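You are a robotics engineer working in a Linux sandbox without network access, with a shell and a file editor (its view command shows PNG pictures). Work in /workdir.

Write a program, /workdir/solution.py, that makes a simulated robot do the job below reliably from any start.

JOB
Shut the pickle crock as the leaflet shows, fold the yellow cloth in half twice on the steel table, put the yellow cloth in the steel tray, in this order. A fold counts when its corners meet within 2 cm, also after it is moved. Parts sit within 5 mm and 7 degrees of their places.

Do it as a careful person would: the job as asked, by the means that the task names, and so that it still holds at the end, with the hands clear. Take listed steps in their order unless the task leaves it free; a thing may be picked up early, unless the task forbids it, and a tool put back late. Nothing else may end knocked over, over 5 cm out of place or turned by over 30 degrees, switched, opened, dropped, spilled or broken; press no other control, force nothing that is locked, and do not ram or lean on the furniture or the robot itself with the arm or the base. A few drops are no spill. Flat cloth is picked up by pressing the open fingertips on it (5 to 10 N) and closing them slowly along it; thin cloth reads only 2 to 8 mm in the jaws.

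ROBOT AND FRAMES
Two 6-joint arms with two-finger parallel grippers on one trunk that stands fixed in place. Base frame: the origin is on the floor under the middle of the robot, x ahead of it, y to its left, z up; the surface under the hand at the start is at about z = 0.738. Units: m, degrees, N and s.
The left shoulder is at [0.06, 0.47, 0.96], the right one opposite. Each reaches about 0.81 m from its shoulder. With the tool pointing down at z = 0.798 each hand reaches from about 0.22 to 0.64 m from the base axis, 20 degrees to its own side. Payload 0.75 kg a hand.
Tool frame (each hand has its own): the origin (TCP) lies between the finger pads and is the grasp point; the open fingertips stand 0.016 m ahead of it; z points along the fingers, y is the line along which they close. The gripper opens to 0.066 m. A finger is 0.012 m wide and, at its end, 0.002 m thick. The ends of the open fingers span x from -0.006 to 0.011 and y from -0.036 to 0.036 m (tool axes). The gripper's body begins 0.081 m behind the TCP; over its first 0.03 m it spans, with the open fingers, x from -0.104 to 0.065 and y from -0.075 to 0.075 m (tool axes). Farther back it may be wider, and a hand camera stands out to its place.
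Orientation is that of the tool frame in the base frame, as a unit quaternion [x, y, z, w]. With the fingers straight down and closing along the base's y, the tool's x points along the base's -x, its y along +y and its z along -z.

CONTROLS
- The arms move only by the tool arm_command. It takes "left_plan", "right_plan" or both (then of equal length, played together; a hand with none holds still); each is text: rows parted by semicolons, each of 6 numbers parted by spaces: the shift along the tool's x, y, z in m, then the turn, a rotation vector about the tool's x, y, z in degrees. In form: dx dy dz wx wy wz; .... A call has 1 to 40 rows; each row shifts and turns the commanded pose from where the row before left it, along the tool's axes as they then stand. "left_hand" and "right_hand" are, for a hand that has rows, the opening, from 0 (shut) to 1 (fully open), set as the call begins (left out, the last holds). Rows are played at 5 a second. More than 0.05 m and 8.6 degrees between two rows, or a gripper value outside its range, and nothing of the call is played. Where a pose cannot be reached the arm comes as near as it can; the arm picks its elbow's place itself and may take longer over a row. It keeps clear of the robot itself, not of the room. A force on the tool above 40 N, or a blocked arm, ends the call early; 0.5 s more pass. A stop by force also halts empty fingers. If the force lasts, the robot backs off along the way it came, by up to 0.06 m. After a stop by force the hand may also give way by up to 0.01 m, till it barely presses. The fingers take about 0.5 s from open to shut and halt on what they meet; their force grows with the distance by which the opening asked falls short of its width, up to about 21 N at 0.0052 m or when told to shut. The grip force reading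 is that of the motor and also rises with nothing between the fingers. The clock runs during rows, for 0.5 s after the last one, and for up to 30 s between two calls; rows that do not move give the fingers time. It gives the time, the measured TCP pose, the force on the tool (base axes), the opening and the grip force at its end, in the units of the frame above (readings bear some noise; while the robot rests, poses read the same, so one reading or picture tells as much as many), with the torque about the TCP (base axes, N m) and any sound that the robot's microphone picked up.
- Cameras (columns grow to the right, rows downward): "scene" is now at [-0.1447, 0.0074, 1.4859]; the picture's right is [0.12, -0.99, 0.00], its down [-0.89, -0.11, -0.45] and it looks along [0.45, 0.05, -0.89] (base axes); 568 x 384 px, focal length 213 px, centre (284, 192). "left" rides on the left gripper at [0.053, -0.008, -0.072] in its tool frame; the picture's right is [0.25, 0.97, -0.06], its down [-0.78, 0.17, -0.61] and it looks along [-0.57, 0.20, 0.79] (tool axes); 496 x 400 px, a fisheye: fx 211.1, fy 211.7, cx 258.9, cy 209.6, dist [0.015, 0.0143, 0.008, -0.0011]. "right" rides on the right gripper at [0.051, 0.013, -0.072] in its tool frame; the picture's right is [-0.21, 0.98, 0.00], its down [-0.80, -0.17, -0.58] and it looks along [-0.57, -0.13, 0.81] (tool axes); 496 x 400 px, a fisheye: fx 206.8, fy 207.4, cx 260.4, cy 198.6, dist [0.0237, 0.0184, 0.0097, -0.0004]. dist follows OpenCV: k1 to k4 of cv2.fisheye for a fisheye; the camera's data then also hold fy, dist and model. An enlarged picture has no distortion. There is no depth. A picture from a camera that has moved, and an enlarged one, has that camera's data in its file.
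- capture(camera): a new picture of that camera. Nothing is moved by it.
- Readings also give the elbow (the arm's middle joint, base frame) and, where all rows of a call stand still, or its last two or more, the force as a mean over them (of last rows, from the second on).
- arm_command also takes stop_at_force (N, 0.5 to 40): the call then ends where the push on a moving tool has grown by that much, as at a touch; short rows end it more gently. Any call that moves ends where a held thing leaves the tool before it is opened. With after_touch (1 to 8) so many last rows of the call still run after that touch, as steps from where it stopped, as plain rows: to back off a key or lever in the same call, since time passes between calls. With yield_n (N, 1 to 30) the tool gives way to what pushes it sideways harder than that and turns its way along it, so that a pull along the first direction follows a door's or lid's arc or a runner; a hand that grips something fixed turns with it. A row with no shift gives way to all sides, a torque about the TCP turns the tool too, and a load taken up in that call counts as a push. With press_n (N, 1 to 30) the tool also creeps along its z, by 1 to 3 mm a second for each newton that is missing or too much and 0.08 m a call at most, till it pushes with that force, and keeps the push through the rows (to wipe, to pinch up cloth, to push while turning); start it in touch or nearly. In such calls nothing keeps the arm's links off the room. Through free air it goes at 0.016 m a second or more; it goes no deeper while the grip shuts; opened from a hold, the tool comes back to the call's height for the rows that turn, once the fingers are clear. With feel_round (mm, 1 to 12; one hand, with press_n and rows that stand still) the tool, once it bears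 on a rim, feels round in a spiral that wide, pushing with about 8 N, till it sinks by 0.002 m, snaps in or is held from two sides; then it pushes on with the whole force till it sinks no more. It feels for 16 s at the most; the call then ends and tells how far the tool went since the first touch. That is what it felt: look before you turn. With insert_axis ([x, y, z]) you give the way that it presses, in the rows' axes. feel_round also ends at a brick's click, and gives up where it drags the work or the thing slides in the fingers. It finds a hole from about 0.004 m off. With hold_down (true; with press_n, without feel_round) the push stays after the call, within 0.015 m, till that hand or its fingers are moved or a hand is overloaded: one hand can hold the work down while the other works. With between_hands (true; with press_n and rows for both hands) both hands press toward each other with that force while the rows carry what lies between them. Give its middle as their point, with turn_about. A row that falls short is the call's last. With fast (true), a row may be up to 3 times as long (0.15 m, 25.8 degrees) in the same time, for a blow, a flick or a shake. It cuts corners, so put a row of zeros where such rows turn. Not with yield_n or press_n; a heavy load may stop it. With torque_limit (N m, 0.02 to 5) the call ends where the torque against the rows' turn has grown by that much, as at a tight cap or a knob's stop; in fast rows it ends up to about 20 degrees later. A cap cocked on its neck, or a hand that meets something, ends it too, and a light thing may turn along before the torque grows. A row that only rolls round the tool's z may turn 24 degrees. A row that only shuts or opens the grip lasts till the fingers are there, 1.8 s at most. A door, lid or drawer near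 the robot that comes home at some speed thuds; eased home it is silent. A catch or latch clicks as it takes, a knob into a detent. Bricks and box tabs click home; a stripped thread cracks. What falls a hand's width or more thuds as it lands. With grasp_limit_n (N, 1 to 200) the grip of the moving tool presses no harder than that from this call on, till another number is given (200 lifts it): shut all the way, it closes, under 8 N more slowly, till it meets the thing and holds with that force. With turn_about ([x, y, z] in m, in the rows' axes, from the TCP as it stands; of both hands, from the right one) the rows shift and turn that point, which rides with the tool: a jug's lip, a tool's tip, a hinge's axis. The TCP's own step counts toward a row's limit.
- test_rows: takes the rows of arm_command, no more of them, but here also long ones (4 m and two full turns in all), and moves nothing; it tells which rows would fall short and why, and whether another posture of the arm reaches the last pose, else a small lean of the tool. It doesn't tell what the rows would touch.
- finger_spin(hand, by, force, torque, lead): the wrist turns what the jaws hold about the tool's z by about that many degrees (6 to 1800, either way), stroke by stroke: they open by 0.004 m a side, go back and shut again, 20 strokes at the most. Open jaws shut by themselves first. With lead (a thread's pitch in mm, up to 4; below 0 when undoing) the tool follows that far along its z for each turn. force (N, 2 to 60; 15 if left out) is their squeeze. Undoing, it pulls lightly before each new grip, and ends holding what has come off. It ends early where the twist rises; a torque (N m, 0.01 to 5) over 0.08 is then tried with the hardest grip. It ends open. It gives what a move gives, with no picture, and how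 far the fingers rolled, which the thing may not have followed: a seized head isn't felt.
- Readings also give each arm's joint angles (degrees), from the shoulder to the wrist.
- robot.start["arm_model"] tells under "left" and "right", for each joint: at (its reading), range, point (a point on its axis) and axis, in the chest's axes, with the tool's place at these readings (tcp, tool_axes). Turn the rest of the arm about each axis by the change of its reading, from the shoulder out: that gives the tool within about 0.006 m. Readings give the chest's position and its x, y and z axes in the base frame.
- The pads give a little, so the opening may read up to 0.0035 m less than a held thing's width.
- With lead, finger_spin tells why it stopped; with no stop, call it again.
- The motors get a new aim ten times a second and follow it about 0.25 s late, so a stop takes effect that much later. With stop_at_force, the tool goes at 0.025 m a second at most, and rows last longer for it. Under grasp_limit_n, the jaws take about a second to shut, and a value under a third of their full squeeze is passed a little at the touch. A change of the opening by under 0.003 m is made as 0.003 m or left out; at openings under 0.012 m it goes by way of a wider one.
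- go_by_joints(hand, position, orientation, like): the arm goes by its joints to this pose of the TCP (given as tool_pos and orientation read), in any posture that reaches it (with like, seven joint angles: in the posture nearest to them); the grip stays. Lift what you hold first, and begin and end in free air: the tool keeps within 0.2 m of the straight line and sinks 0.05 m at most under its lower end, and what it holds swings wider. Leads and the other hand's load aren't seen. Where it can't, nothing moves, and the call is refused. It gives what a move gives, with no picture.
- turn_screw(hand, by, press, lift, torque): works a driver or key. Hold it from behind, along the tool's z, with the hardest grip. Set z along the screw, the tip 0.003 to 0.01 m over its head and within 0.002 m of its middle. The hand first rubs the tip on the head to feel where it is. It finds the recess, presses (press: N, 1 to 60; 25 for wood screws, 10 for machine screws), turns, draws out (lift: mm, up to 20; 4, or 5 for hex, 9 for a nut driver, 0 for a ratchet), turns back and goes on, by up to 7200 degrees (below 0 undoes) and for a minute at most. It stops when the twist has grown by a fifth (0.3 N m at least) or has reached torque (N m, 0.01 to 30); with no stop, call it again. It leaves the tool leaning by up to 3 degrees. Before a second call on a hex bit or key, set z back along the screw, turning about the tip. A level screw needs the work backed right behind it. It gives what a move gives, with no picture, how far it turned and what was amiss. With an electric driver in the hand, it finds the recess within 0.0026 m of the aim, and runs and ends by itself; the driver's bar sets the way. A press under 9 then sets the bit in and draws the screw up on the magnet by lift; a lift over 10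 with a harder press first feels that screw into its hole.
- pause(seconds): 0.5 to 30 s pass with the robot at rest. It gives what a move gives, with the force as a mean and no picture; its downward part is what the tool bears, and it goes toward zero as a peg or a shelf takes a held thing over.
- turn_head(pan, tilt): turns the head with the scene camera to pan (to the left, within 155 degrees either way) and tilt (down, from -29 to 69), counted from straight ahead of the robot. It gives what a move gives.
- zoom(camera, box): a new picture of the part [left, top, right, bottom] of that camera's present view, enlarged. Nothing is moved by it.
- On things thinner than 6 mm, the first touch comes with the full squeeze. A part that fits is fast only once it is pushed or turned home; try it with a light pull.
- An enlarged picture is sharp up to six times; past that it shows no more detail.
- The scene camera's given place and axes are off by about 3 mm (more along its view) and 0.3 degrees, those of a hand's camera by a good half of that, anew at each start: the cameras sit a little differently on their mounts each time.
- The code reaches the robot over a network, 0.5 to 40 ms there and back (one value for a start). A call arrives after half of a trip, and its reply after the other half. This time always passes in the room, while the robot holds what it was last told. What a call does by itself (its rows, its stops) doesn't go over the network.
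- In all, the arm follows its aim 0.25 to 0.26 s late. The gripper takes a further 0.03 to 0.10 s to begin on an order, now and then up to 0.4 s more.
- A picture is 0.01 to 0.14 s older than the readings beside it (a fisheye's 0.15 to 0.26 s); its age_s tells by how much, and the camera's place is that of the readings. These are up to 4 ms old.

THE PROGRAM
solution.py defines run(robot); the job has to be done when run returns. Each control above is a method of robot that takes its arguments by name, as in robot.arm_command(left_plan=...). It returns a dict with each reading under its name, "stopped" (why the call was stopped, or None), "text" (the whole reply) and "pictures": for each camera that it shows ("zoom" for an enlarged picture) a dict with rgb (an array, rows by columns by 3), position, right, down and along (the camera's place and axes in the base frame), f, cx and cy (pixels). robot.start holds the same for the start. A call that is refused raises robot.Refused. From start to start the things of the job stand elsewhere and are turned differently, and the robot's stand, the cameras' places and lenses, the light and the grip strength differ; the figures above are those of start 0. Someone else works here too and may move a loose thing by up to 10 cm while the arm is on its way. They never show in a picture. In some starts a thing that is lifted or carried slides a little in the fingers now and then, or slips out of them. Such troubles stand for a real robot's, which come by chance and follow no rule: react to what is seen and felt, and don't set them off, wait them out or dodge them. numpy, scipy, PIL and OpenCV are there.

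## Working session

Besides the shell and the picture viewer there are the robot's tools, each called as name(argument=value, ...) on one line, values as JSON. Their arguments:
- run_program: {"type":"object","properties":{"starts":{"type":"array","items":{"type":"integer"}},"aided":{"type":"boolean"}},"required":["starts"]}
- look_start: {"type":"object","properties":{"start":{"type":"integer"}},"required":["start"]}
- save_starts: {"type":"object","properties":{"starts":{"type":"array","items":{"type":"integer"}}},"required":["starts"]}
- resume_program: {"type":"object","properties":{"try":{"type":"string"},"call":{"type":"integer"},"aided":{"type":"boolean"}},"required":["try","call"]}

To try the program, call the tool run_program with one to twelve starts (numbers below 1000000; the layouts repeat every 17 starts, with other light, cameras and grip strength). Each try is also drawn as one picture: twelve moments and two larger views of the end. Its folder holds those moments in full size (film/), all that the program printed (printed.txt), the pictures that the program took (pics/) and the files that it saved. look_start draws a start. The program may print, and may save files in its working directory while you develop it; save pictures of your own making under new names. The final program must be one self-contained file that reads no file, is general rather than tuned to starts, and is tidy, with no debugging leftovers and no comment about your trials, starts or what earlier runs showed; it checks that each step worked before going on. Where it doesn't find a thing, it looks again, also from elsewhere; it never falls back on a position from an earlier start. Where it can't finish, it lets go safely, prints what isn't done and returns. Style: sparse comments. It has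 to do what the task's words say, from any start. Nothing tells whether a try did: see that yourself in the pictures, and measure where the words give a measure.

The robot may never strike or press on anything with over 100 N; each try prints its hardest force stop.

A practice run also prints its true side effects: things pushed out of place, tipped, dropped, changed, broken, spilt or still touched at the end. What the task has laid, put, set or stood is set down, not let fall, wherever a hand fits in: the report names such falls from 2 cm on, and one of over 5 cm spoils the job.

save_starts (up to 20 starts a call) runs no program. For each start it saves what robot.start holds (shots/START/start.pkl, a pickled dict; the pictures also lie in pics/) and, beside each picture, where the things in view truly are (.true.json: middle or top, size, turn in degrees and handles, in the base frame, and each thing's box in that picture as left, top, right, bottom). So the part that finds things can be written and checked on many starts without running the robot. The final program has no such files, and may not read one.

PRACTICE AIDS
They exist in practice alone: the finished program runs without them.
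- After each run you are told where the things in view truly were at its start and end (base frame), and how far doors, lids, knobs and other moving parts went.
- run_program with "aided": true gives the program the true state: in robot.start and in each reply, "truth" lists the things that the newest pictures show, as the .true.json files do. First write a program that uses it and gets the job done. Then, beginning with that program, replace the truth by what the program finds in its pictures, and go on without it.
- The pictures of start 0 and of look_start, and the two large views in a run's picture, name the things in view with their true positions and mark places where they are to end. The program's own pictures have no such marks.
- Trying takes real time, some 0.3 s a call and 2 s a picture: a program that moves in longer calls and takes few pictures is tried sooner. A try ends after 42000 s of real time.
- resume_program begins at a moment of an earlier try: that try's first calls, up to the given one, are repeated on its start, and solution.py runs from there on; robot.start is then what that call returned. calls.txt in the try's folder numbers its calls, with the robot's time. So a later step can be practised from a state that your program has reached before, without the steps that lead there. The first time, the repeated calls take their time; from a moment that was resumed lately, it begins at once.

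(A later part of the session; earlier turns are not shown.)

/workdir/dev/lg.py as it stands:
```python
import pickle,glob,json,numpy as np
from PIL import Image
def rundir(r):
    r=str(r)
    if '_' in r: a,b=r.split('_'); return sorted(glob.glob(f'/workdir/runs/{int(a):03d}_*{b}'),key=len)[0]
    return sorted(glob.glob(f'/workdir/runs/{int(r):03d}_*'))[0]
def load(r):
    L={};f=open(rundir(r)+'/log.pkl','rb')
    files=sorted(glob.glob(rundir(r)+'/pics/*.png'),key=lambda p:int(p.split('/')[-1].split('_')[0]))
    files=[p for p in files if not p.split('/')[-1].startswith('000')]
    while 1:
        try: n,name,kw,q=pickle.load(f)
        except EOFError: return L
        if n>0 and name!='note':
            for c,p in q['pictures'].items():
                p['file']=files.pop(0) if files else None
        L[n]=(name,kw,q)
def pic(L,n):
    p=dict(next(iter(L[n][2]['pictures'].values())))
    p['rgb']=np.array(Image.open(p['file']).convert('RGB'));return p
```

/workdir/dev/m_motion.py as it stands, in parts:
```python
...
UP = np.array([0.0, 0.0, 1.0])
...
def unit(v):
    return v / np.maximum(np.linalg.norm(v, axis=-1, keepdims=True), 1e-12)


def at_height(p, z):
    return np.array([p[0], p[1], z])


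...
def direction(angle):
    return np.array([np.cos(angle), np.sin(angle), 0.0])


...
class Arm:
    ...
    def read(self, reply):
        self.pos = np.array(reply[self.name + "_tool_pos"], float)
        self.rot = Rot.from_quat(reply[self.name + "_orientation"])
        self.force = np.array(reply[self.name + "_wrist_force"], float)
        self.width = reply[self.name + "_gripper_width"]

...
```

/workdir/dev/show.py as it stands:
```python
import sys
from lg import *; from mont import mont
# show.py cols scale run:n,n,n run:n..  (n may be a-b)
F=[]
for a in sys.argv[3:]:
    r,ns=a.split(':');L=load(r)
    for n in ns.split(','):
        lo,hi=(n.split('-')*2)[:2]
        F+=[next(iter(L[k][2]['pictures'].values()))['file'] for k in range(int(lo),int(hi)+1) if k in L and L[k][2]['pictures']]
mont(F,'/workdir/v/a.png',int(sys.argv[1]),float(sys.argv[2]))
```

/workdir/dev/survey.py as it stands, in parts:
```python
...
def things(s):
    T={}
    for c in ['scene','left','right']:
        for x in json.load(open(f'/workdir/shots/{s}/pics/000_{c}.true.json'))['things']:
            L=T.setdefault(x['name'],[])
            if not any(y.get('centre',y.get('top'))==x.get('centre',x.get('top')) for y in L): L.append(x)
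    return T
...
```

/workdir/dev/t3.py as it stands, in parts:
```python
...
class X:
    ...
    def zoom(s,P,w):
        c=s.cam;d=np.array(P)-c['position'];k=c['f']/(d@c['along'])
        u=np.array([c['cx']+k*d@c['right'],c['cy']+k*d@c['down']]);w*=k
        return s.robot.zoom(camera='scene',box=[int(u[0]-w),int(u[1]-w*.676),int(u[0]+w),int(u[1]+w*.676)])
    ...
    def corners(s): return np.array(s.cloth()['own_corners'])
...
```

run_program(starts=[1,2,6,9,10,12,13,14,16,17,21,22], aided=true)

```text
start 1: the program ran to its end; ended at 23 s after 30 calls; force stops 0; side effects: none; picture: runs/010_start1/film.png
truly, at the start (base frame, m): wooden disc middle [0.422, 0.33, 0.776], turned -90.0 degrees; stone ring middle [0.445, 0.195, 0.764], turned -114.0 degrees; stone ring middle [0.554, 0.188, 0.764], turned -104.0 degrees; crock lid middle [0.342, 0.228, 0.776], turned -90.0 degrees; yellow cloth middle [0.468, -0.052, 0.749], its own corners [[0.306, 0.135, 0.748], [0.509, -0.113, 0.749], [0.602, -0.261, 0.748], [0.603, 0.138, 0.749]], 84% lying open; steel table top [0.6, -0.061, 0.747], turned -90.0 degrees; cloth tray top [0.442, -0.417, 0.751], turned -91.0 degrees; crock work board middle [0.446, 0.274, 0.751], turned -90.0 degrees; pickle crock middle [0.549, 0.316, 0.805], turned -90.0 degrees; steel tray middle [0.442, -0.417, 0.758], turned -91.0 degrees
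truly, at the end (base frame, m): wooden disc middle [0.422, 0.33, 0.776], turned -90.0 degrees; stone ring middle [0.445, 0.195, 0.764], turned -114.0 degrees; stone ring middle [0.554, 0.188, 0.764], turned -104.0 degrees; crock lid middle [0.342, 0.228, 0.776], turned -90.0 degrees; yellow cloth middle [0.468, -0.052, 0.749], its own corners [[0.306, 0.135, 0.748], [0.509, -0.113, 0.749], [0.602, -0.261, 0.748], [0.603, 0.138, 0.749]], 84% lying open; steel table top [0.6, -0.061, 0.747], turned -90.0 degrees; cloth tray top [0.442, -0.417, 0.751], turned -91.0 degrees; crock work board middle [0.446, 0.274, 0.751], turned -90.0 degrees; pickle crock middle [0.549, 0.316, 0.805], turned -90.0 degrees; steel tray middle [0.442, -0.417, 0.758], turned -91.0 degrees; pickle crock leaflet middle [0.78, 0.067, 0.88], turned -102.0 degrees

start 2: the program ran to its end; ended at 23 s after 30 calls; force stops 0; side effects: none; picture: runs/010_start2/film.png
truly, at the start (base frame, m): wooden disc middle [0.351, 0.365, 0.764], turned -114.0 degrees; stone ring middle [0.422, 0.167, 0.752], turned -15.0 degrees; stone ring middle [0.685, 0.168, 0.744], turned 126.0 degrees; crock lid middle [0.323, 0.223, 0.764], turned -92.0 degrees; yellow cloth middle [0.417, -0.063, 0.739], its own corners [[0.287, 0.134, 0.737], [0.271, -0.264, 0.74], [0.393, -0.135, 0.738], [0.582, 0.124, 0.737]], 87% lying open; steel table top [0.57, -0.075, 0.736], turned -92.0 degrees; cloth tray top [0.421, -0.4, 0.74], turned -85.0 degrees; pickle crock middle [0.533, 0.304, 0.793], turned -92.0 degrees; crock work board middle [0.429, 0.266, 0.74], turned -92.0 degrees
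truly, at the end (base frame, m): wooden disc middle [0.351, 0.365, 0.764], turned -114.0 degrees; stone ring middle [0.422, 0.167, 0.752], turned -15.0 degrees; stone ring middle [0.685, 0.168, 0.744], turned 126.0 degrees; crock lid middle [0.323, 0.223, 0.764], turned -92.0 degrees; yellow cloth middle [0.417, -0.063, 0.739], its own corners [[0.287, 0.134, 0.737], [0.271, -0.264, 0.74], [0.393, -0.135, 0.738], [0.582, 0.124, 0.737]], 87% lying open; steel table top [0.57, -0.075, 0.736], turned -92.0 degrees; cloth tray top [0.421, -0.4, 0.74], turned -85.0 degrees; crock work board middle [0.429, 0.266, 0.74], turned -92.0 degrees; pickle crock middle [0.533, 0.304, 0.793], turned -92.0 degrees; steel tray middle [0.421, -0.4, 0.747], turned -85.0 degrees; pickle crock leaflet middle [0.706, -0.128, 0.869], turned -88.0 degrees

start 6: the program ran to its end; ended at 23 s after 30 calls; force stops 0; side effects: none; picture: runs/010_start6/film.png
truly, at the start (base frame, m): wooden disc middle [0.354, 0.387, 0.771], turned -78.0 degrees; stone ring middle [0.524, 0.215, 0.76], turned -93.0 degrees; stone ring middle [0.597, 0.224, 0.76], turned -164.0 degrees; crock lid middle [0.369, 0.231, 0.772], turned -84.0 degrees; yellow cloth middle [0.543, -0.055, 0.744], its own corners [[0.38, 0.129, 0.744], [0.412, -0.267, 0.748], [0.709, -0.239, 0.744], [0.676, 0.15, 0.744]], 100% lying open; steel table top [0.655, -0.031, 0.743], turned -84.0 degrees; cloth tray top [0.577, -0.367, 0.747], turned -89.0 degrees; crock work board middle [0.468, 0.287, 0.747], turned -84.0 degrees; pickle crock middle [0.566, 0.339, 0.801], turned -84.0 degrees
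truly, at the end (base frame, m): wooden disc middle [0.354, 0.387, 0.771], turned -78.0 degrees; stone ring middle [0.524, 0.215, 0.76], turned -93.0 degrees; stone ring middle [0.597, 0.224, 0.76], turned -164.0 degrees; crock lid middle [0.369, 0.231, 0.772], turned -84.0 degrees; yellow cloth middle [0.543, -0.055, 0.744], its own corners [[0.38, 0.129, 0.744], [0.412, -0.267, 0.748], [0.709, -0.239, 0.744], [0.676, 0.15, 0.744]], 100% lying open; steel table top [0.655, -0.031, 0.743], turned -84.0 degrees; cloth tray top [0.577, -0.367, 0.747], turned -89.0 degrees; crock work board middle [0.468, 0.287, 0.747], turned -84.0 degrees; pickle crock middle [0.566, 0.339, 0.801], turned -84.0 degrees; steel tray middle [0.577, -0.367, 0.754], turned -89.0 degrees; pickle crock leaflet middle [0.807, -0.094, 0.876], turned -79.0 degrees

start 9: the program ran to its end; ended at 24 s after 30 calls; force stops 0; side effects: none; picture: runs/010_start9/film.png
truly, at the start (base frame, m): wooden disc middle [0.426, 0.297, 0.767], turned -110.0 degrees; stone ring middle [0.441, 0.129, 0.755], turned -9.0 degrees; stone ring middle [0.627, 0.124, 0.751], turned 57.0 degrees; crock lid middle [0.338, 0.17, 0.767], turned -95.0 degrees; yellow cloth middle [0.425, -0.126, 0.739], its own corners [[0.296, 0.083, 0.739], [0.258, -0.312, 0.743], [0.555, -0.337, 0.739], [0.59, 0.059, 0.74]], 100% lying open; steel table top [0.569, -0.141, 0.738], turned -95.0 degrees; cloth tray top [0.423, -0.456, 0.742], turned -94.0 degrees; crock work board middle [0.446, 0.207, 0.742], turned -95.0 degrees; pickle crock middle [0.552, 0.239, 0.796], turned -95.0 degrees; steel tray middle [0.423, -0.456, 0.749], turned -94.0 degrees; pickle crock leaflet middle [0.761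, -0.095, 0.871], turned -95.0 degrees
truly, at the end (base frame, m): wooden disc middle [0.426, 0.297, 0.767], turned -110.0 degrees; stone ring middle [0.441, 0.129, 0.755], turned -9.0 degrees; stone ring middle [0.627, 0.124, 0.751], turned 57.0 degrees; crock lid middle [0.338, 0.17, 0.767], turned -95.0 degrees; yellow cloth middle [0.425, -0.126, 0.739], its own corners [[0.296, 0.083, 0.739], [0.258, -0.312, 0.743], [0.555, -0.337, 0.739], [0.59, 0.059, 0.74]], 100% lying open; steel table top [0.569, -0.141, 0.738], turned -95.0 degrees; cloth tray top [0.423, -0.456, 0.742], turned -94.0 degrees; crock work board middle [0.446, 0.207, 0.742], turned -95.0 degrees; pickle crock middle [0.552, 0.239, 0.796], turned -95.0 degrees; steel tray middle [0.423, -0.456, 0.749], turned -94.0 degrees; pickle crock leaflet middle [0.761, -0.095, 0.871], turned -95.0 degrees

start 10: the program ran to its end; ended at 24 s after 30 calls; force stops 0; side effects: none; picture: runs/010_start10/film.png
truly, at the start (base frame, m): wooden disc middle [0.352, 0.491, 0.768], turned -148.0 degrees; stone ring middle [0.457, 0.341, 0.756], turned -83.0 degrees; stone ring middle [0.591, 0.335, 0.755], turned -127.0 degrees; crock lid middle [0.313, 0.35, 0.768], turned -83.0 degrees; yellow cloth middle [0.447, 0.067, 0.74], its own corners [[0.281, 0.248, 0.74], [0.319, -0.146, 0.744], [0.615, -0.114, 0.74], [0.574, 0.281, 0.741]], 100% lying open; steel table top [0.603, 0.094, 0.74], turned -83.0 degrees; cloth tray top [0.457, -0.294, 0.743], turned -89.0 degrees; pickle crock middle [0.508, 0.462, 0.797], turned -83.0 degrees; crock work board middle [0.411, 0.408, 0.743], turned -83.0 degrees; steel tray middle [0.457, -0.294, 0.75], turned -89.0 degrees
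truly, at the end (base frame, m): wooden disc middle [0.352, 0.491, 0.768], turned -148.0 degrees; stone ring middle [0.457, 0.341, 0.756], turned -83.0 degrees; stone ring middle [0.591, 0.335, 0.755], turned -127.0 degrees; crock lid middle [0.313, 0.35, 0.768], turned -83.0 degrees; yellow cloth middle [0.447, 0.067, 0.74], its own corners [[0.281, 0.248, 0.74], [0.319, -0.146, 0.744], [0.615, -0.114, 0.74], [0.574, 0.281, 0.741]], 100% lying open; steel table top [0.603, 0.094, 0.74], turned -83.0 degrees; cloth tray top [0.457, -0.294, 0.743], turned -89.0 degrees; steel tray middle [0.457, -0.294, 0.75], turned -89.0 degrees; crock work board middle [0.411, 0.408, 0.743], turned -83.0 degrees; pickle crock middle [0.508, 0.462, 0.797], turned -83.0 degrees; pickle crock leaflet middle [0.798, 0.184, 0.872], turned -85.0 degrees

start 12: the program ran to its end; ended at 23 s after 30 calls; force stops 0; side effects: none; picture: runs/010_start12/film.png
truly, at the start (base frame, m): wooden disc middle [0.475, 0.447, 0.778], turned -96.0 degrees; stone ring middle [0.501, 0.3, 0.766], turned -44.0 degrees; stone ring middle [0.732, 0.301, 0.758], turned 173.0 degrees; crock lid middle [0.385, 0.355, 0.778], turned -96.0 degrees; yellow cloth middle [0.446, 0.055, 0.75], its own corners [[0.313, 0.261, 0.75], [0.285, -0.135, 0.754], [0.582, -0.153, 0.75], [0.607, 0.244, 0.751]], 100% lying open; steel table top [0.61, 0.04, 0.75], turned -96.0 degrees; cloth tray top [0.449, -0.284, 0.754], turned -106.0 degrees; crock work board middle [0.493, 0.39, 0.754], turned -96.0 degrees; steel tray middle [0.449, -0.284, 0.761], turned -106.0 degrees; pickle crock middle [0.6, 0.421, 0.807], turned -96.0 degrees
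truly, at the end (base frame, m): wooden disc middle [0.475, 0.447, 0.778], turned -96.0 degrees; stone ring middle [0.501, 0.3, 0.766], turned -44.0 degrees; stone ring middle [0.732, 0.301, 0.758], turned 173.0 degrees; crock lid middle [0.385, 0.355, 0.778], turned -96.0 degrees; yellow cloth middle [0.446, 0.055, 0.75], its own corners [[0.313, 0.261, 0.75], [0.285, -0.135, 0.754], [0.582, -0.153, 0.75], [0.607, 0.244, 0.751]], 100% lying open; steel table top [0.61, 0.04, 0.75], turned -96.0 degrees; cloth tray top [0.449, -0.284, 0.754], turned -106.0 degrees; steel tray middle [0.449, -0.284, 0.761], turned -106.0 degrees; crock work board middle [0.493, 0.39, 0.754], turned -96.0 degrees; pickle crock middle [0.6, 0.421, 0.807], turned -96.0 degrees; pickle crock leaflet middle [0.806, -0.008, 0.882], turned -91.0 degrees

start 13: the program ran to its end; ended at 24 s after 30 calls; force stops 0; side effects: none; picture: runs/010_start13/film.png
truly, at the start (base frame, m): wooden disc middle [0.327, 0.364, 0.776], turned 174.0 degrees; stone ring middle [0.47, 0.175, 0.764], turned 171.0 degrees; stone ring middle [0.6, 0.15, 0.756], turned -88.0 degrees; crock lid middle [0.292, 0.224, 0.776], turned -88.0 degrees; yellow cloth middle [0.404, -0.069, 0.748], its own corners [[0.25, 0.122, 0.748], [0.263, -0.275, 0.752], [0.561, -0.261, 0.748], [0.544, 0.136, 0.748]], 100% lying open; steel table top [0.562, -0.053, 0.747], turned -88.0 degrees; cloth tray top [0.453, -0.405, 0.751], turned -96.0 degrees; crock work board middle [0.394, 0.275, 0.751], turned -88.0 degrees; pickle crock middle [0.495, 0.321, 0.805], turned -88.0 degrees
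truly, at the end (base frame, m): wooden disc middle [0.327, 0.364, 0.776], turned 174.0 degrees; stone ring middle [0.47, 0.175, 0.764], turned 171.0 degrees; stone ring middle [0.6, 0.15, 0.756], turned -88.0 degrees; crock lid middle [0.292, 0.224, 0.776], turned -88.0 degrees; yellow cloth middle [0.404, -0.069, 0.748], its own corners [[0.25, 0.122, 0.748], [0.263, -0.275, 0.752], [0.561, -0.261, 0.748], [0.544, 0.136, 0.748]], 100% lying open; steel table top [0.562, -0.053, 0.747], turned -88.0 degrees; cloth tray top [0.453, -0.405, 0.751], turned -96.0 degrees; crock work board middle [0.394, 0.275, 0.751], turned -88.0 degrees; pickle crock middle [0.495, 0.321, 0.805], turned -88.0 degrees; steel tray middle [0.453, -0.405, 0.758], turned -96.0 degrees; pickle crock leaflet middle [0.779, 0.045, 0.88], turned -93.0 degrees

start 14: the program ran to its end; ended at 24 s after 30 calls; force stops 0; side effects: none; picture: runs/010_start14/film.png
truly, at the start (base frame, m): wooden disc middle [0.376, 0.424, 0.762], turned -57.0 degrees; stone ring middle [0.636, 0.227, 0.742], turned 176.0 degrees; stone ring middle [0.467, 0.24, 0.75], turned 176.0 degrees; crock lid middle [0.315, 0.282, 0.762], turned -93.0 degrees; yellow cloth middle [0.383, -0.01, 0.734], its own corners [[0.251, 0.197, 0.734], [0.22, -0.198, 0.738], [0.517, -0.218, 0.734], [0.545, 0.178, 0.735]], 100% lying open; steel table top [0.558, -0.02, 0.734], turned -93.0 degrees; cloth tray top [0.372, -0.345, 0.737], turned -84.0 degrees; pickle crock middle [0.527, 0.359, 0.791], turned -93.0 degrees; crock work board middle [0.422, 0.323, 0.737], turned -93.0 degrees; steel tray middle [0.372, -0.345, 0.744], turned -84.0 degrees; pickle crock leaflet middle [0.743, -0.065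, 0.866], turned -84.0 degrees
truly, at the end (base frame, m): wooden disc middle [0.376, 0.424, 0.762], turned -57.0 degrees; stone ring middle [0.636, 0.227, 0.742], turned 176.0 degrees; stone ring middle [0.467, 0.24, 0.75], turned 176.0 degrees; crock lid middle [0.315, 0.282, 0.762], turned -93.0 degrees; yellow cloth middle [0.383, -0.01, 0.734], its own corners [[0.251, 0.197, 0.734], [0.22, -0.198, 0.738], [0.517, -0.218, 0.734], [0.545, 0.178, 0.735]], 100% lying open; steel table top [0.558, -0.02, 0.734], turned -93.0 degrees; cloth tray top [0.372, -0.345, 0.737], turned -84.0 degrees; crock work board middle [0.422, 0.323, 0.737], turned -93.0 degrees; steel tray middle [0.372, -0.345, 0.744], turned -84.0 degrees; pickle crock middle [0.527, 0.359, 0.791], turned -93.0 degrees; pickle crock leaflet middle [0.743, -0.065, 0.866], turned -84.0 degrees

start 16: the program ran to its end; ended at 24 s after 30 calls; force stops 0; side effects: none; picture: runs/010_start16/film.png
truly, at the start (base frame, m): wooden disc middle [0.464, 0.429, 0.771], turned -78.0 degrees; stone ring middle [0.56, 0.26, 0.759], turned -91.0 degrees; stone ring middle [0.733, 0.344, 0.751], turned -164.0 degrees; crock lid middle [0.418, 0.288, 0.771], turned -91.0 degrees; yellow cloth middle [0.513, -0.01, 0.743], its own corners [[0.376, 0.194, 0.743], [0.355, -0.202, 0.747], [0.653, -0.215, 0.743], [0.67, 0.183, 0.744]], 100% lying open; steel table top [0.671, -0.006, 0.743], turned -91.0 degrees; cloth tray top [0.503, -0.324, 0.747], turned -89.0 degrees; crock work board middle [0.523, 0.333, 0.747], turned -91.0 degrees; pickle crock middle [0.627, 0.373, 0.8], turned -91.0 degrees; steel tray middle [0.503, -0.324, 0.754], turned -89.0 degrees
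truly, at the end (base frame, m): wooden disc middle [0.464, 0.429, 0.771], turned -78.0 degrees; stone ring middle [0.56, 0.26, 0.759], turned -91.0 degrees; stone ring middle [0.733, 0.344, 0.751], turned -164.0 degrees; crock lid middle [0.418, 0.288, 0.771], turned -91.0 degrees; yellow cloth middle [0.513, -0.01, 0.743], its own corners [[0.376, 0.194, 0.743], [0.355, -0.202, 0.747], [0.653, -0.215, 0.743], [0.67, 0.183, 0.744]], 100% lying open; steel table top [0.671, -0.006, 0.743], turned -91.0 degrees; cloth tray top [0.503, -0.324, 0.747], turned -89.0 degrees; steel tray middle [0.503, -0.324, 0.754], turned -89.0 degrees; crock work board middle [0.523, 0.333, 0.747], turned -91.0 degrees; pickle crock middle [0.627, 0.373, 0.8], turned -91.0 degrees

start 17: the program ran to its end; ended at 23 s after 30 calls; force stops 0; side effects: none; picture: runs/010_start17/film.png
truly, at the start (base frame, m): wooden disc middle [0.398, 0.345, 0.767], turned -89.0 degrees; stone ring middle [0.528, 0.217, 0.755], turned -78.0 degrees; stone ring middle [0.599, 0.233, 0.752], turned -84.0 degrees; crock lid middle [0.32, 0.242, 0.767], turned -89.0 degrees; yellow cloth middle [0.428, -0.04, 0.739], its own corners [[0.29, 0.163, 0.739], [0.27, -0.233, 0.743], [0.568, -0.244, 0.739], [0.584, 0.153, 0.739]], 100% lying open; steel table top [0.585, -0.041, 0.738], turned -89.0 degrees; cloth tray top [0.464, -0.397, 0.742], turned -103.0 degrees; crock work board middle [0.423, 0.291, 0.742], turned -89.0 degrees; pickle crock middle [0.525, 0.335, 0.796], turned -89.0 degrees; steel tray middle [0.464, -0.397, 0.749], turned -103.0 degrees
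truly, at the end (base frame, m): wooden disc middle [0.398, 0.345, 0.767], turned -89.0 degrees; stone ring middle [0.528, 0.217, 0.755], turned -78.0 degrees; stone ring middle [0.599, 0.233, 0.752], turned -84.0 degrees; crock lid middle [0.32, 0.242, 0.767], turned -89.0 degrees; yellow cloth middle [0.428, -0.04, 0.739], its own corners [[0.29, 0.163, 0.739], [0.27, -0.233, 0.743], [0.568, -0.244, 0.739], [0.584, 0.153, 0.739]], 100% lying open; steel table top [0.585, -0.041, 0.738], turned -89.0 degrees; cloth tray top [0.464, -0.397, 0.742], turned -103.0 degrees; crock work board middle [0.423, 0.291, 0.742], turned -89.0 degrees; pickle crock middle [0.525, 0.335, 0.796], turned -89.0 degrees; steel tray middle [0.464, -0.397, 0.749], turned -103.0 degrees; pickle crock leaflet middle [0.78, -0.05, 0.871], turned -95.0 degrees

start 21: the program ran to its end; ended at 23 s after 30 calls; force stops 0; side effects: none; picture: runs/010_start21/film.png
truly, at the start (base frame, m): wooden disc middle [0.449, 0.383, 0.765], turned -85.0 degrees; stone ring middle [0.465, 0.249, 0.753], turned 122.0 degrees; stone ring middle [0.652, 0.248, 0.751], turned 105.0 degrees; crock lid middle [0.379, 0.274, 0.765], turned -85.0 degrees; yellow cloth middle [0.555, -0.011, 0.737], its own corners [[0.394, 0.175, 0.737], [0.422, -0.221, 0.741], [0.719, -0.196, 0.737], [0.687, 0.2, 0.737]], 100% lying open; steel table top [0.664, 0.012, 0.736], turned -85.0 degrees; cloth tray top [0.581, -0.352, 0.74], turned -100.0 degrees; crock work board middle [0.478, 0.33, 0.74], turned -85.0 degrees; pickle crock middle [0.576, 0.382, 0.794], turned -85.0 degrees; steel tray middle [0.581, -0.352, 0.747], turned -100.0 degrees
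truly, at the end (base frame, m): wooden disc middle [0.449, 0.383, 0.765], turned -85.0 degrees; stone ring middle [0.465, 0.249, 0.753], turned 122.0 degrees; stone ring middle [0.652, 0.248, 0.751], turned 105.0 degrees; crock lid middle [0.379, 0.274, 0.765], turned -85.0 degrees; yellow cloth middle [0.555, -0.011, 0.737], its own corners [[0.394, 0.175, 0.737], [0.422, -0.221, 0.741], [0.719, -0.196, 0.737], [0.687, 0.2, 0.737]], 100% lying open; steel table top [0.664, 0.012, 0.736], turned -85.0 degrees; cloth tray top [0.581, -0.352, 0.74], turned -100.0 degrees; crock work board middle [0.478, 0.33, 0.74], turned -85.0 degrees; steel tray middle [0.581, -0.352, 0.747], turned -100.0 degrees; pickle crock middle [0.576, 0.382, 0.794], turned -85.0 degrees

start 22: the program ran to its end; ended at 24 s after 30 calls; force stops 0; side effects: none; picture: runs/010_start22/film.png
truly, at the start (base frame, m): wooden disc middle [0.353, 0.369, 0.775], turned -75.0 degrees; stone ring middle [0.469, 0.216, 0.763], turned -86.0 degrees; stone ring middle [0.568, 0.213, 0.763], turned -21.0 degrees; crock lid middle [0.326, 0.231, 0.775], turned -86.0 degrees; yellow cloth middle [0.465, -0.062, 0.747], its own corners [[0.312, 0.13, 0.747], [0.324, -0.267, 0.751], [0.622, -0.254, 0.747], [0.606, 0.143, 0.748]], 100% lying open; steel table top [0.605, -0.038, 0.746], turned -86.0 degrees; cloth tray top [0.458, -0.4, 0.75], turned -92.0 degrees; crock work board middle [0.426, 0.285, 0.75], turned -86.0 degrees; pickle crock middle [0.526, 0.334, 0.804], turned -86.0 degrees
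truly, at the end (base frame, m): wooden disc middle [0.353, 0.369, 0.775], turned -75.0 degrees; stone ring middle [0.469, 0.216, 0.763], turned -86.0 degrees; stone ring middle [0.568, 0.213, 0.763], turned -21.0 degrees; crock lid middle [0.326, 0.231, 0.775], turned -86.0 degrees; yellow cloth middle [0.465, -0.062, 0.747], its own corners [[0.312, 0.13, 0.747], [0.324, -0.267, 0.751], [0.622, -0.254, 0.747], [0.606, 0.143, 0.748]], 100% lying open; steel table top [0.605, -0.038, 0.746], turned -86.0 degrees; cloth tray top [0.458, -0.4, 0.75], turned -92.0 degrees; crock work board middle [0.426, 0.285, 0.75], turned -86.0 degrees; pickle crock middle [0.526, 0.334, 0.804], turned -86.0 degrees; steel tray middle [0.458, -0.4, 0.757], turned -92.0 degrees; pickle crock leaflet middle [0.733, -0.114, 0.879], turned -83.0 degrees
```

```bash
cd /workdir/dev
cat ../runs/010*/dbg.txt | grep reach; python3 show.py 4 0.8 $(for s in 1 2 6 9 10 12 13 14 16 17 21 22; do echo 10_$s:4; done)
```

```text
left hand out of reach, approached as far as the arm can: row 10 (row 10: the arm is stretched; short by 0.003 m and 1.0 degrees)
left hand out of reach, approached as far as the arm can: row 10 (row 10: the arm is stretched; short by 0.003 m and 1.0 degrees)
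```

View /workdir/v/a.png

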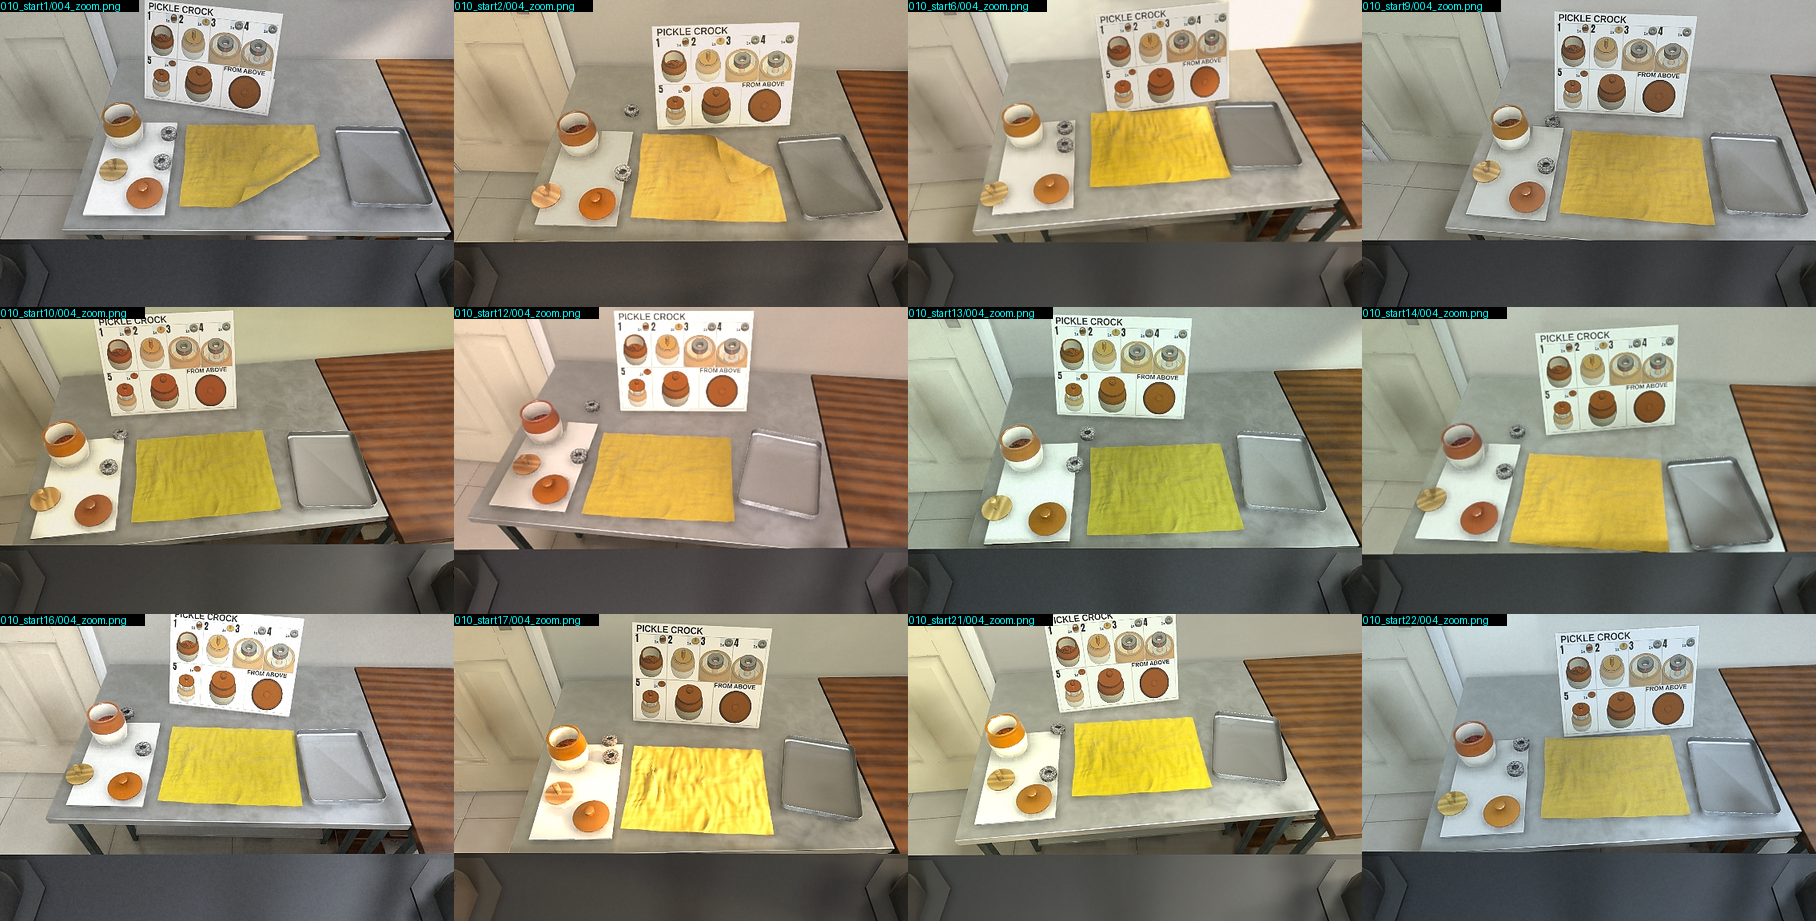

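```bash
cd /workdir/dev; python3 show.py 3 1 10_1:6 10_2:6 10_17:6 10_16:5 10_17:5 10_6:5 10_14:7 10_10:7 10_2:5
```

```text
(no output)
```

View /workdir/v/a.png

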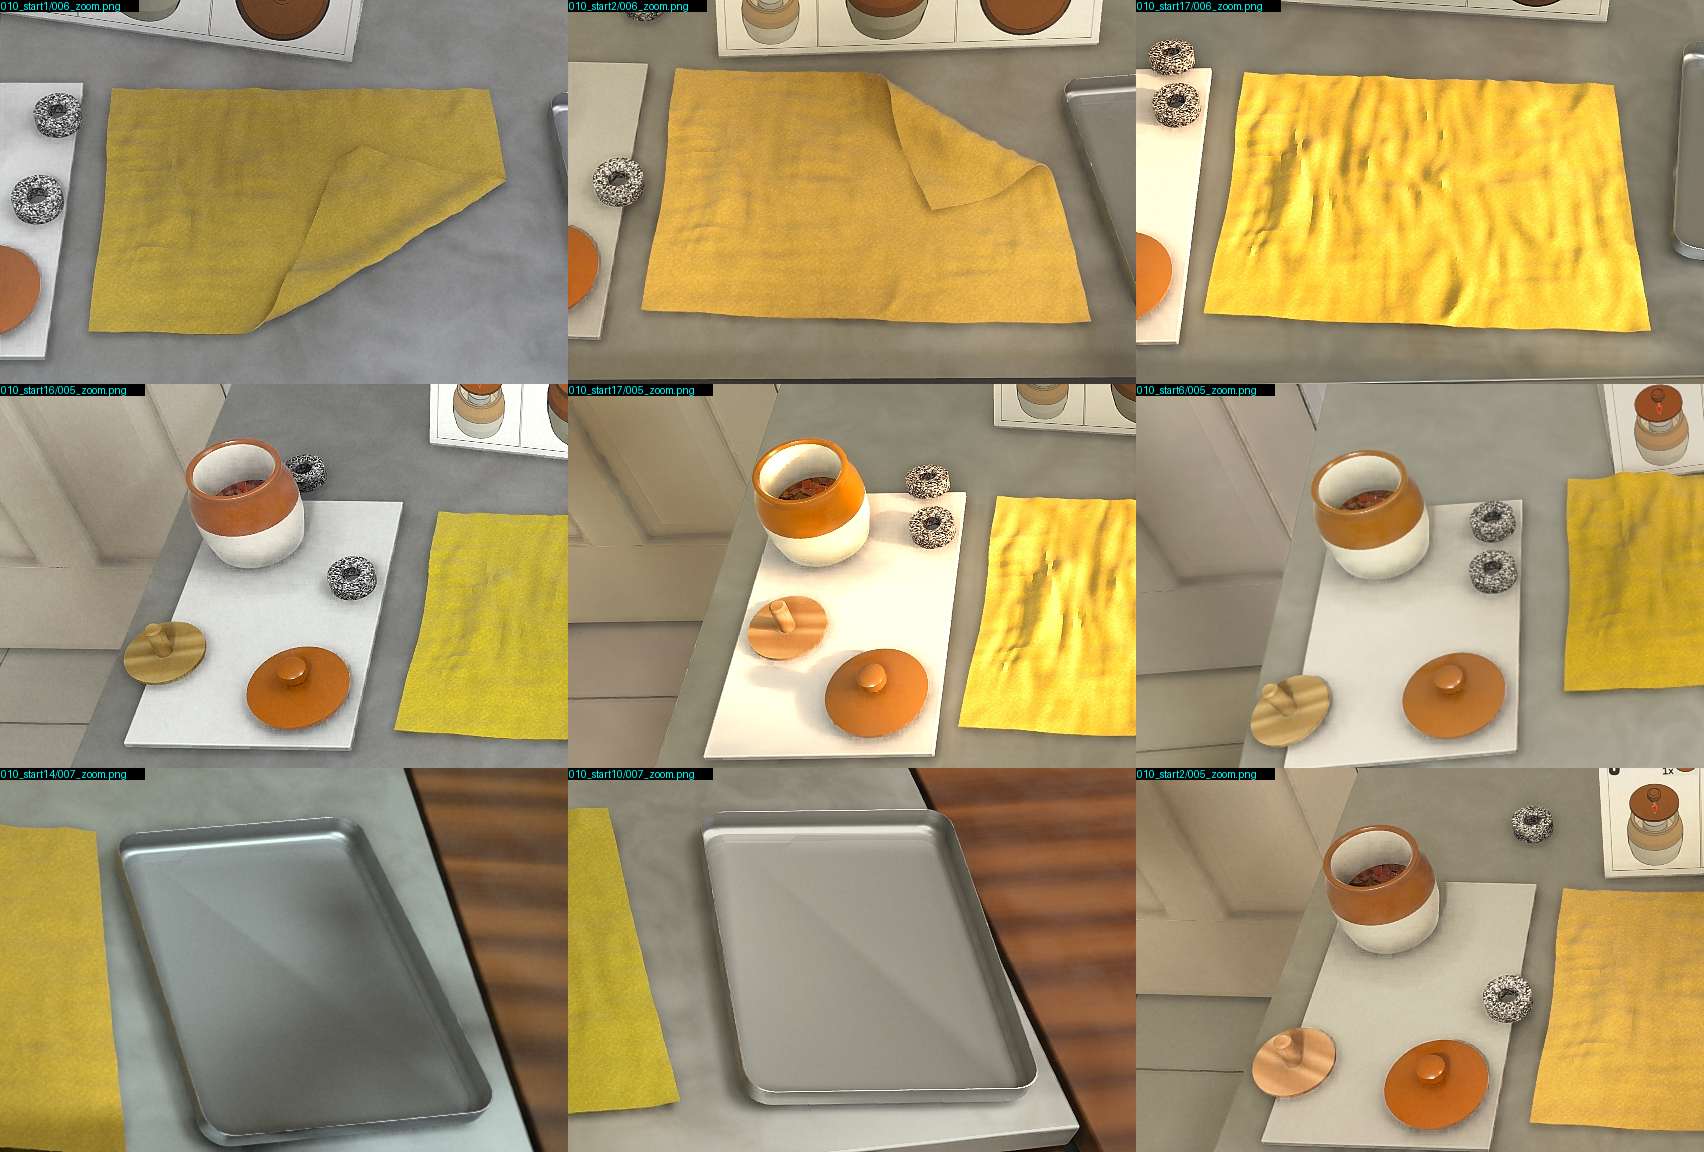

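```bash
cd /workdir/dev; cat > m_vision.py <<'EOF'


class View:
    """A picture, its camera, and the maps in which edges are sought."""

    def __init__(self, picture):
        self.rgb = picture["rgb"]
        self.pos = np.array(picture["position"], float)
        self.axes = Rot.from_matrix(np.transpose([picture[k] for k in ("right", "down", "along")])).as_matrix()
        self.focal = np.array([picture["f"], picture.get("fy", picture["f"])])
        self.centre = np.array([picture["cx"], picture["cy"]]) - 0.5
        self.fisheye = picture.get("dist") if picture.get("model") == "fisheye" else None
        self.size = np.array(self.rgb.shape[1::-1])
        soft = cv2.GaussianBlur(self.rgb.astype(np.float32), (0, 0), 0.8)
        red, green, blue = np.moveaxis(soft, 2, 0)
        self.peak = soft.max(2)
        self.light = np.log(soft.mean(2) + 15)
        self.warm = 2 * (red - blue) / (red + blue + 30)
        self.yellow = 2 * (np.minimum(red, green) - blue) / (green + blue + 30)
        self.ruddy = (red - green) / np.maximum(red - blue, 10)

    def lens(self, angle):
        return angle * (1 + sum(k * angle ** (2 * i + 2) for i, k in enumerate(self.fisheye)))

    def pixel(self, points):
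        q = (np.asarray(points) - self.pos) @ self.axes
        if self.fisheye is None:
            return q[..., :2] / np.maximum(q[..., 2:], 1e-4) * self.focal + self.centre
        angle = np.arctan2(np.linalg.norm(q[..., :2], axis=-1, keepdims=True), q[..., 2:])
        return unit(q[..., :2]) * self.lens(np.minimum(angle, 1.6)) * self.focal + self.centre

    def ray(self, pixels):
        m = (np.asarray(pixels, float) - self.centre) / self.focal
        if self.fisheye is None:
            return unit(np.concatenate([m, np.ones_like(m[..., :1])], -1)) @ self.axes.T
        angles = np.linspace(0, 1.6, 800)
        angle = np.interp(np.linalg.norm(m, axis=-1, keepdims=True), self.lens(angles), angles)
        return np.concatenate([unit(m) * np.sin(angle), np.cos(angle)], -1) @ self.axes.T

    def point(self, pixels, z):
        d = self.ray(pixels)
        return self.pos + d * (z - self.pos[2]) / np.minimum(d[..., 2:], -1e-3)

    def shows(self, pixels, margin=3):
        return np.all((pixels > margin) & (pixels < self.size - 1 - margin), axis=-1)


def sample(image, pixels):
    return ndi.map_coordinates(image, [pixels[..., 1], pixels[..., 0]], order=1, mode="nearest")


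def grid(centre, yaw, half_x, half_y, cell):
    a, b = np.meshgrid(np.arange(-half_x, half_x, cell), np.arange(-half_y, half_y, cell), indexing="ij")
    return centre + a[..., None] * direction(yaw) + b[..., None] * direction(yaw + np.pi / 2)


def box_corners(centre, yaw, size):
    return np.array([centre + direction(yaw) * size[0] * a / 2 + direction(yaw + np.pi / 2) * size[1] * b / 2
                     for a, b in ((-1, -1), (1, -1), (1, 1), (-1, 1))])


def polygon_edge(corners, count=30):
    """Points and tangents along a polygon that runs counter-clockwise."""
    sides = np.roll(corners, -1, 0) - corners
    share = np.linspace(0.06, 0.94, count)[None, :, None]
    return (corners[:, None] + share * sides[:, None]).reshape(-1, 3), np.repeat(unit(sides), count, 0)


def circle_edge(centre, axis, radius, count=60):
    angle = np.linspace(0, 2 * np.pi, count, endpoint=False)[:, None]
    a = unit(np.cross([0, 1, 0], axis))
    b = np.cross(axis, a)
    return centre + radius * (np.cos(angle) * a + np.sin(angle) * b), np.cos(angle) * b - np.sin(angle) * a


def edge_normals(view, points, tangents):
    at = view.pixel(points)
    along = unit(view.pixel(points + 1e-4 * tangents) - at)
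    return at, along[..., ::-1] * [-1, 1]


LEAST_STEP = {"light": 0.05, "line": 0.05, "warm": 0.08, "yellow": 0.1, "stone": 0.08}
ROBOT_PEAK = 62


def find_edges(view, points, tangents, kind, reach):
    """For each model point the strongest fall of a map across the edge: pixels, normals, validity."""
    at, normal = edge_normals(view, points, tangents)
    steps = np.arange(-reach - 1, reach + 2.0)
    line = at[:, None] + steps[None, :, None] * normal[:, None]
    profile = sample(getattr(view, "light" if kind == "line" else kind), line)
    fall = profile[:, :-2] - profile[:, 2:]
    fall = abs(fall) if kind == "line" else fall
    best = fall.argmax(1)
    good = (best > 0) & (best < 2 * reach)
    best = np.clip(best, 1, 2 * reach - 1)
    a, b, c = (fall[np.arange(len(best)), best + k] for k in (-1, 0, 1))
    hit = at + (best - reach + np.clip(0.5 * (a - c) / (a - 2 * b + c - 1e-9), -1, 1))[:, None] * normal
    good &= (b > LEAST_STEP[kind]) & view.shows(hit) & (sample(view.peak, hit + 4 * normal) > ROBOT_PEAK)
    return hit, normal, good


def edge_misses(view, points, found):
    hit, normal, good = found
    return ((view.pixel(points) - hit) * normal).sum(1)[good]


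def robust(miss, scale):
    return np.sign(miss) * np.sqrt(np.log1p((miss / scale) ** 2))


def fit_edges(views, model, guess, spread, reaches=(10, 6, 3, 3)):
    """Fits model(x, view) -> [(points, tangents, map)]; returns x and the share of points that agree."""
    guess, spread = np.array(guess, float), np.array(spread, float)
    x = guess
    for reach in reaches:
        found = [[find_edges(v, *edge, reach) for edge in model(x, v)] for v in views]

        def misses(x):
            return np.concatenate([edge_misses(v, edge[0], f) for v, fs in zip(views, found)
                                   for edge, f in zip(model(x, v), fs)])

        scaled = least_squares(lambda s: np.r_[robust(misses(guess + s * spread), reach / 4), s],
                               (x - guess) / spread, max_nfev=12).x
        x = guess + scaled * spread
    return x, np.sum(abs(misses(x)) < 1.5) / sum(len(f[2]) for fs in found for f in fs)


def find_rectangle(view, centre, span, size, signed, avoid=None):
    """The best place and yaw for a level rectangle's outline near `centre`."""
    cell, best = 0.003, (-np.inf, None, None)
    half = np.round(np.array(size[:2]) / cell / 2).astype(int)
    for yaw in np.radians(np.arange(-45, 45.1, 1.5)):
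        points = grid(centre, yaw, *span, cell)
        pixels = view.pixel(points)
        top = sample(view.light, pixels)
        plain = view.shows(pixels) & (True if avoid is None else sample(avoid, pixels) < 0.5)
        score = 0
        for axis in (0, 1):
            slope = np.gradient(top, axis=axis) * plain
            for side in (-1, 1):
                edge = np.clip(-side * slope if signed else abs(slope), 0, 0.08)
                edge = ndi.uniform_filter1d(edge, int(1.8 * half[1 - axis]), 1 - axis, mode="constant")
                edge = ndi.shift(edge, -side * half[axis] * np.eye(2)[axis], order=0)
                score = score + np.sqrt(np.maximum(ndi.gaussian_filter1d(edge, 0.7, axis), 0))
        at = np.unravel_index(score.argmax(), score.shape)
        if score[at] > best[0]:
            best = (score[at], points[at], yaw)
    return best[1:]
EOF
cat > env.py <<'EOF'
import sys,os,time
from lg import *; from mont import mont; from survey import things
np.set_printoptions(precision=1,suppress=True,linewidth=200)
for _f in os.environ.get('MODS','m_motion m_vision m_scene').split():
    if os.path.exists(f'/workdir/dev/{_f}.py'): exec(compile(open(f'/workdir/dev/{_f}.py').read(),f'/workdir/dev/{_f}.py','exec'))
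S10=[1,2,6,9,10,12,13,14,16,17,21,22]
def show(V,sets,scale=1):
    im=cv2.resize(V.rgb,None,fx=scale,fy=scale)
    for U,col in sets:
        for u in np.reshape(U,(-1,2)):
            if np.all(abs(u)<5000): cv2.circle(im,tuple((((u+.5)*scale-.5)*16).astype(int)),12,col,-1,cv2.LINE_AA,4)
    return im
def gray(a,lo,hi): return np.repeat((np.clip((a-lo)/(hi-lo),0,1)*255).astype(np.uint8)[...,None],3,2)
EOF
cat > a6.py <<'EOF'
from env import *
BOARD=(.33,.21,.008);TRAY=(.275,.21,.022)
for s in S10:
    L=load(f'10_{s}');T=things(s);W=View(pic(L,4));B=View(pic(L,5));Y=View(pic(L,7))
    t=time.time()
    grey=np.median(sample(W.warm,W.pixel(grid(np.array([.5,0,.74]),0,.3,.5,.01))))
    avoid=ndi.maximum_filter((W.warm>grey+.3).astype(np.float32),5)
    c,yaw=find_rectangle(W,np.array([.5,0,.748]),(.45,.7),BOARD,True,avoid)
    def model(x,v):
        P,D=polygon_edge(box_corners(x[:3],x[3],BOARD))
        out=np.cross(D,UP);P=P-UP*BOARD[2]*(((v.pos-P)*out).sum(1)>0)[:,None]
        return [(P,D,'light')]
    x,q=fit_edges([B],model,[*c,yaw],[.03,.03,.03,.1]);tb=T['crock work board'][0]
    x2,q2=fit_edges([B],lambda x,v:[(*polygon_edge(box_corners(x[:3],x[3],BOARD)),'light')],[*c,yaw],[.03,.03,.03,.1])
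    tt=T['steel table'][0]
    x4,q4=fit_edges([W,B,Y],lambda x,v:[(*polygon_edge(box_corners(x[:3],x[3],(.712,.962))),'line')],[*tt['top'],np.radians(tt['yaw']+90)],[.03,.03,.03,.1],(5,3,3))
    c,yaw=find_rectangle(W,np.array([.5,-.3,x[2]+.014]),(.4,.4),TRAY,False,avoid);ty=T['cloth tray'][0]
    x3,q3=fit_edges([Y],lambda y,v:[(*polygon_edge(box_corners(at_height(y,x[2]+.014),y[2],TRAY)),'line')],[*c[:2],yaw],[.03,.03,.1],(5,3,3))
    print(s,'grey %.2f'%grey,'board',(x[:3]-tb['centre']-[0,0,.004])*1000,'%.1f %.2f'%(np.degrees(x[3])-90-tb['yaw'],q),(x2[:3]-tb['centre']-[0,0,.004])*1000,'%.2f'%q2,'table',(x4[:3]-tt['top'])*1000,'tray',(c[:2]-ty['top'][:2])*1000,(x3[:2]-ty['top'][:2])*1000,'%.1f %.2f'%(np.degrees(x3[2])-90-ty['yaw'],q3),'%.1fs'%(time.time()-t))
EOF
python3 a6.py
```

```text
1 grey 0.01 board [ 9.7 -5.5 -4.7] -0.3 0.86 [ 1.1 -9.2  3. ] 0.86 table [ 0.4 -2.4 -5.1] tray [  8.5 -14.8] [  7.3 -14.1] -0.7 0.51 1.8s
2 grey 0.23 board [ 4.3  1.6 -6.6] -0.1 0.65 [-3.9 -2.   1.5] 0.68 table [-9.5 -3.8 10.6] tray [ 7.9 -8. ] [ 6.9 -7. ] 0.6 0.57 1.9s
6 grey 0.15 board [  5.   1. -12.] -0.4 0.61 [-2.8 -2.  -6.4] 0.69 table [-11.2  -3.    1.3] tray [ 8.  -6.8] [ 5.7 -7.8] 0.7 0.73 1.8s
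9 grey 0.05 board [ 8.6 -3.4 -9.9] -0.5 0.78 [ 0.4 -5.8 -2.5] 0.80 table [  0.6   1.6 -11.7] tray [  8.4 -14.1] [  8.3 -12.6] -0.4 0.57 1.9s
10 grey 0.17 board [14.9  7.6 -8.5] -0.1 0.76 [5.7 0.8 1.1] 0.78 table [1.4 0.4 5. ] tray [ 2.5 12.9] [ 0.3 15. ] 0.0 0.79 1.9s
12 grey 0.16 board [  8.9   9.6 -16.2] -0.0 0.79 [-2.9  1.9 -4.8] 0.80 table [-9.6 -0.8  3.8] tray [-2.9 -4.2] [-2.2 -2.7] -0.2 0.81 1.9s
13 grey 0.02 board [ 3.8  2.8 -9.1] 0.4 0.55 [-1.9 -0.3 -2.9] 0.54 table [-5.6 -1.   4.2] tray [ 1.3 -3.8] [ 5.7 -5.6] 0.3 0.52 1.9s
14 grey 0.04 board [ -5.2  10.6 -12.1] 0.1 0.53 [-14.1   5.3  -2.4] 0.53 table [3.  4.  3.5] tray [-13.  -1.] [-11.9  -0.2] -0.1 0.35 1.9s
16 grey 0.02 board [ 13.4   5.6 -13. ] -0.3 0.74 [ 1.4 -0.2 -2.4] 0.74 table [-6.4  0.8  3.6] tray [-3.2 -7. ] [-2.1 -6.4] 0.5 0.47 2.0s
17 grey 0.20 board [ 9.5 -2.1 -4.6] 0.1 0.73 [ 1.8 -5.7  2.4] 0.75 table [-12.2  -3.8   5.9] tray [-7.9 -4.6] [-6.3 -3.4] -0.2 0.63 2.1s
21 grey 0.12 board [ 6.9  8.3 -3. ] 0.6 0.78 [-2.7  3.4  5.3] 0.77 table [-3.  -1.3  0.6] tray [-11.5   4.5] [-11.9   5.4] 0.4 0.66 1.9s
22 grey -0.09 board [-38.   -1.6  -5.1] -0.1 0.44 [-42.8  -4.4   0.1] 0.45 table [-2.8 -1.3  6.1] tray [ 8.2 -5.2] [ 7.5 -3.8] 0.0 0.88 1.9s
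```

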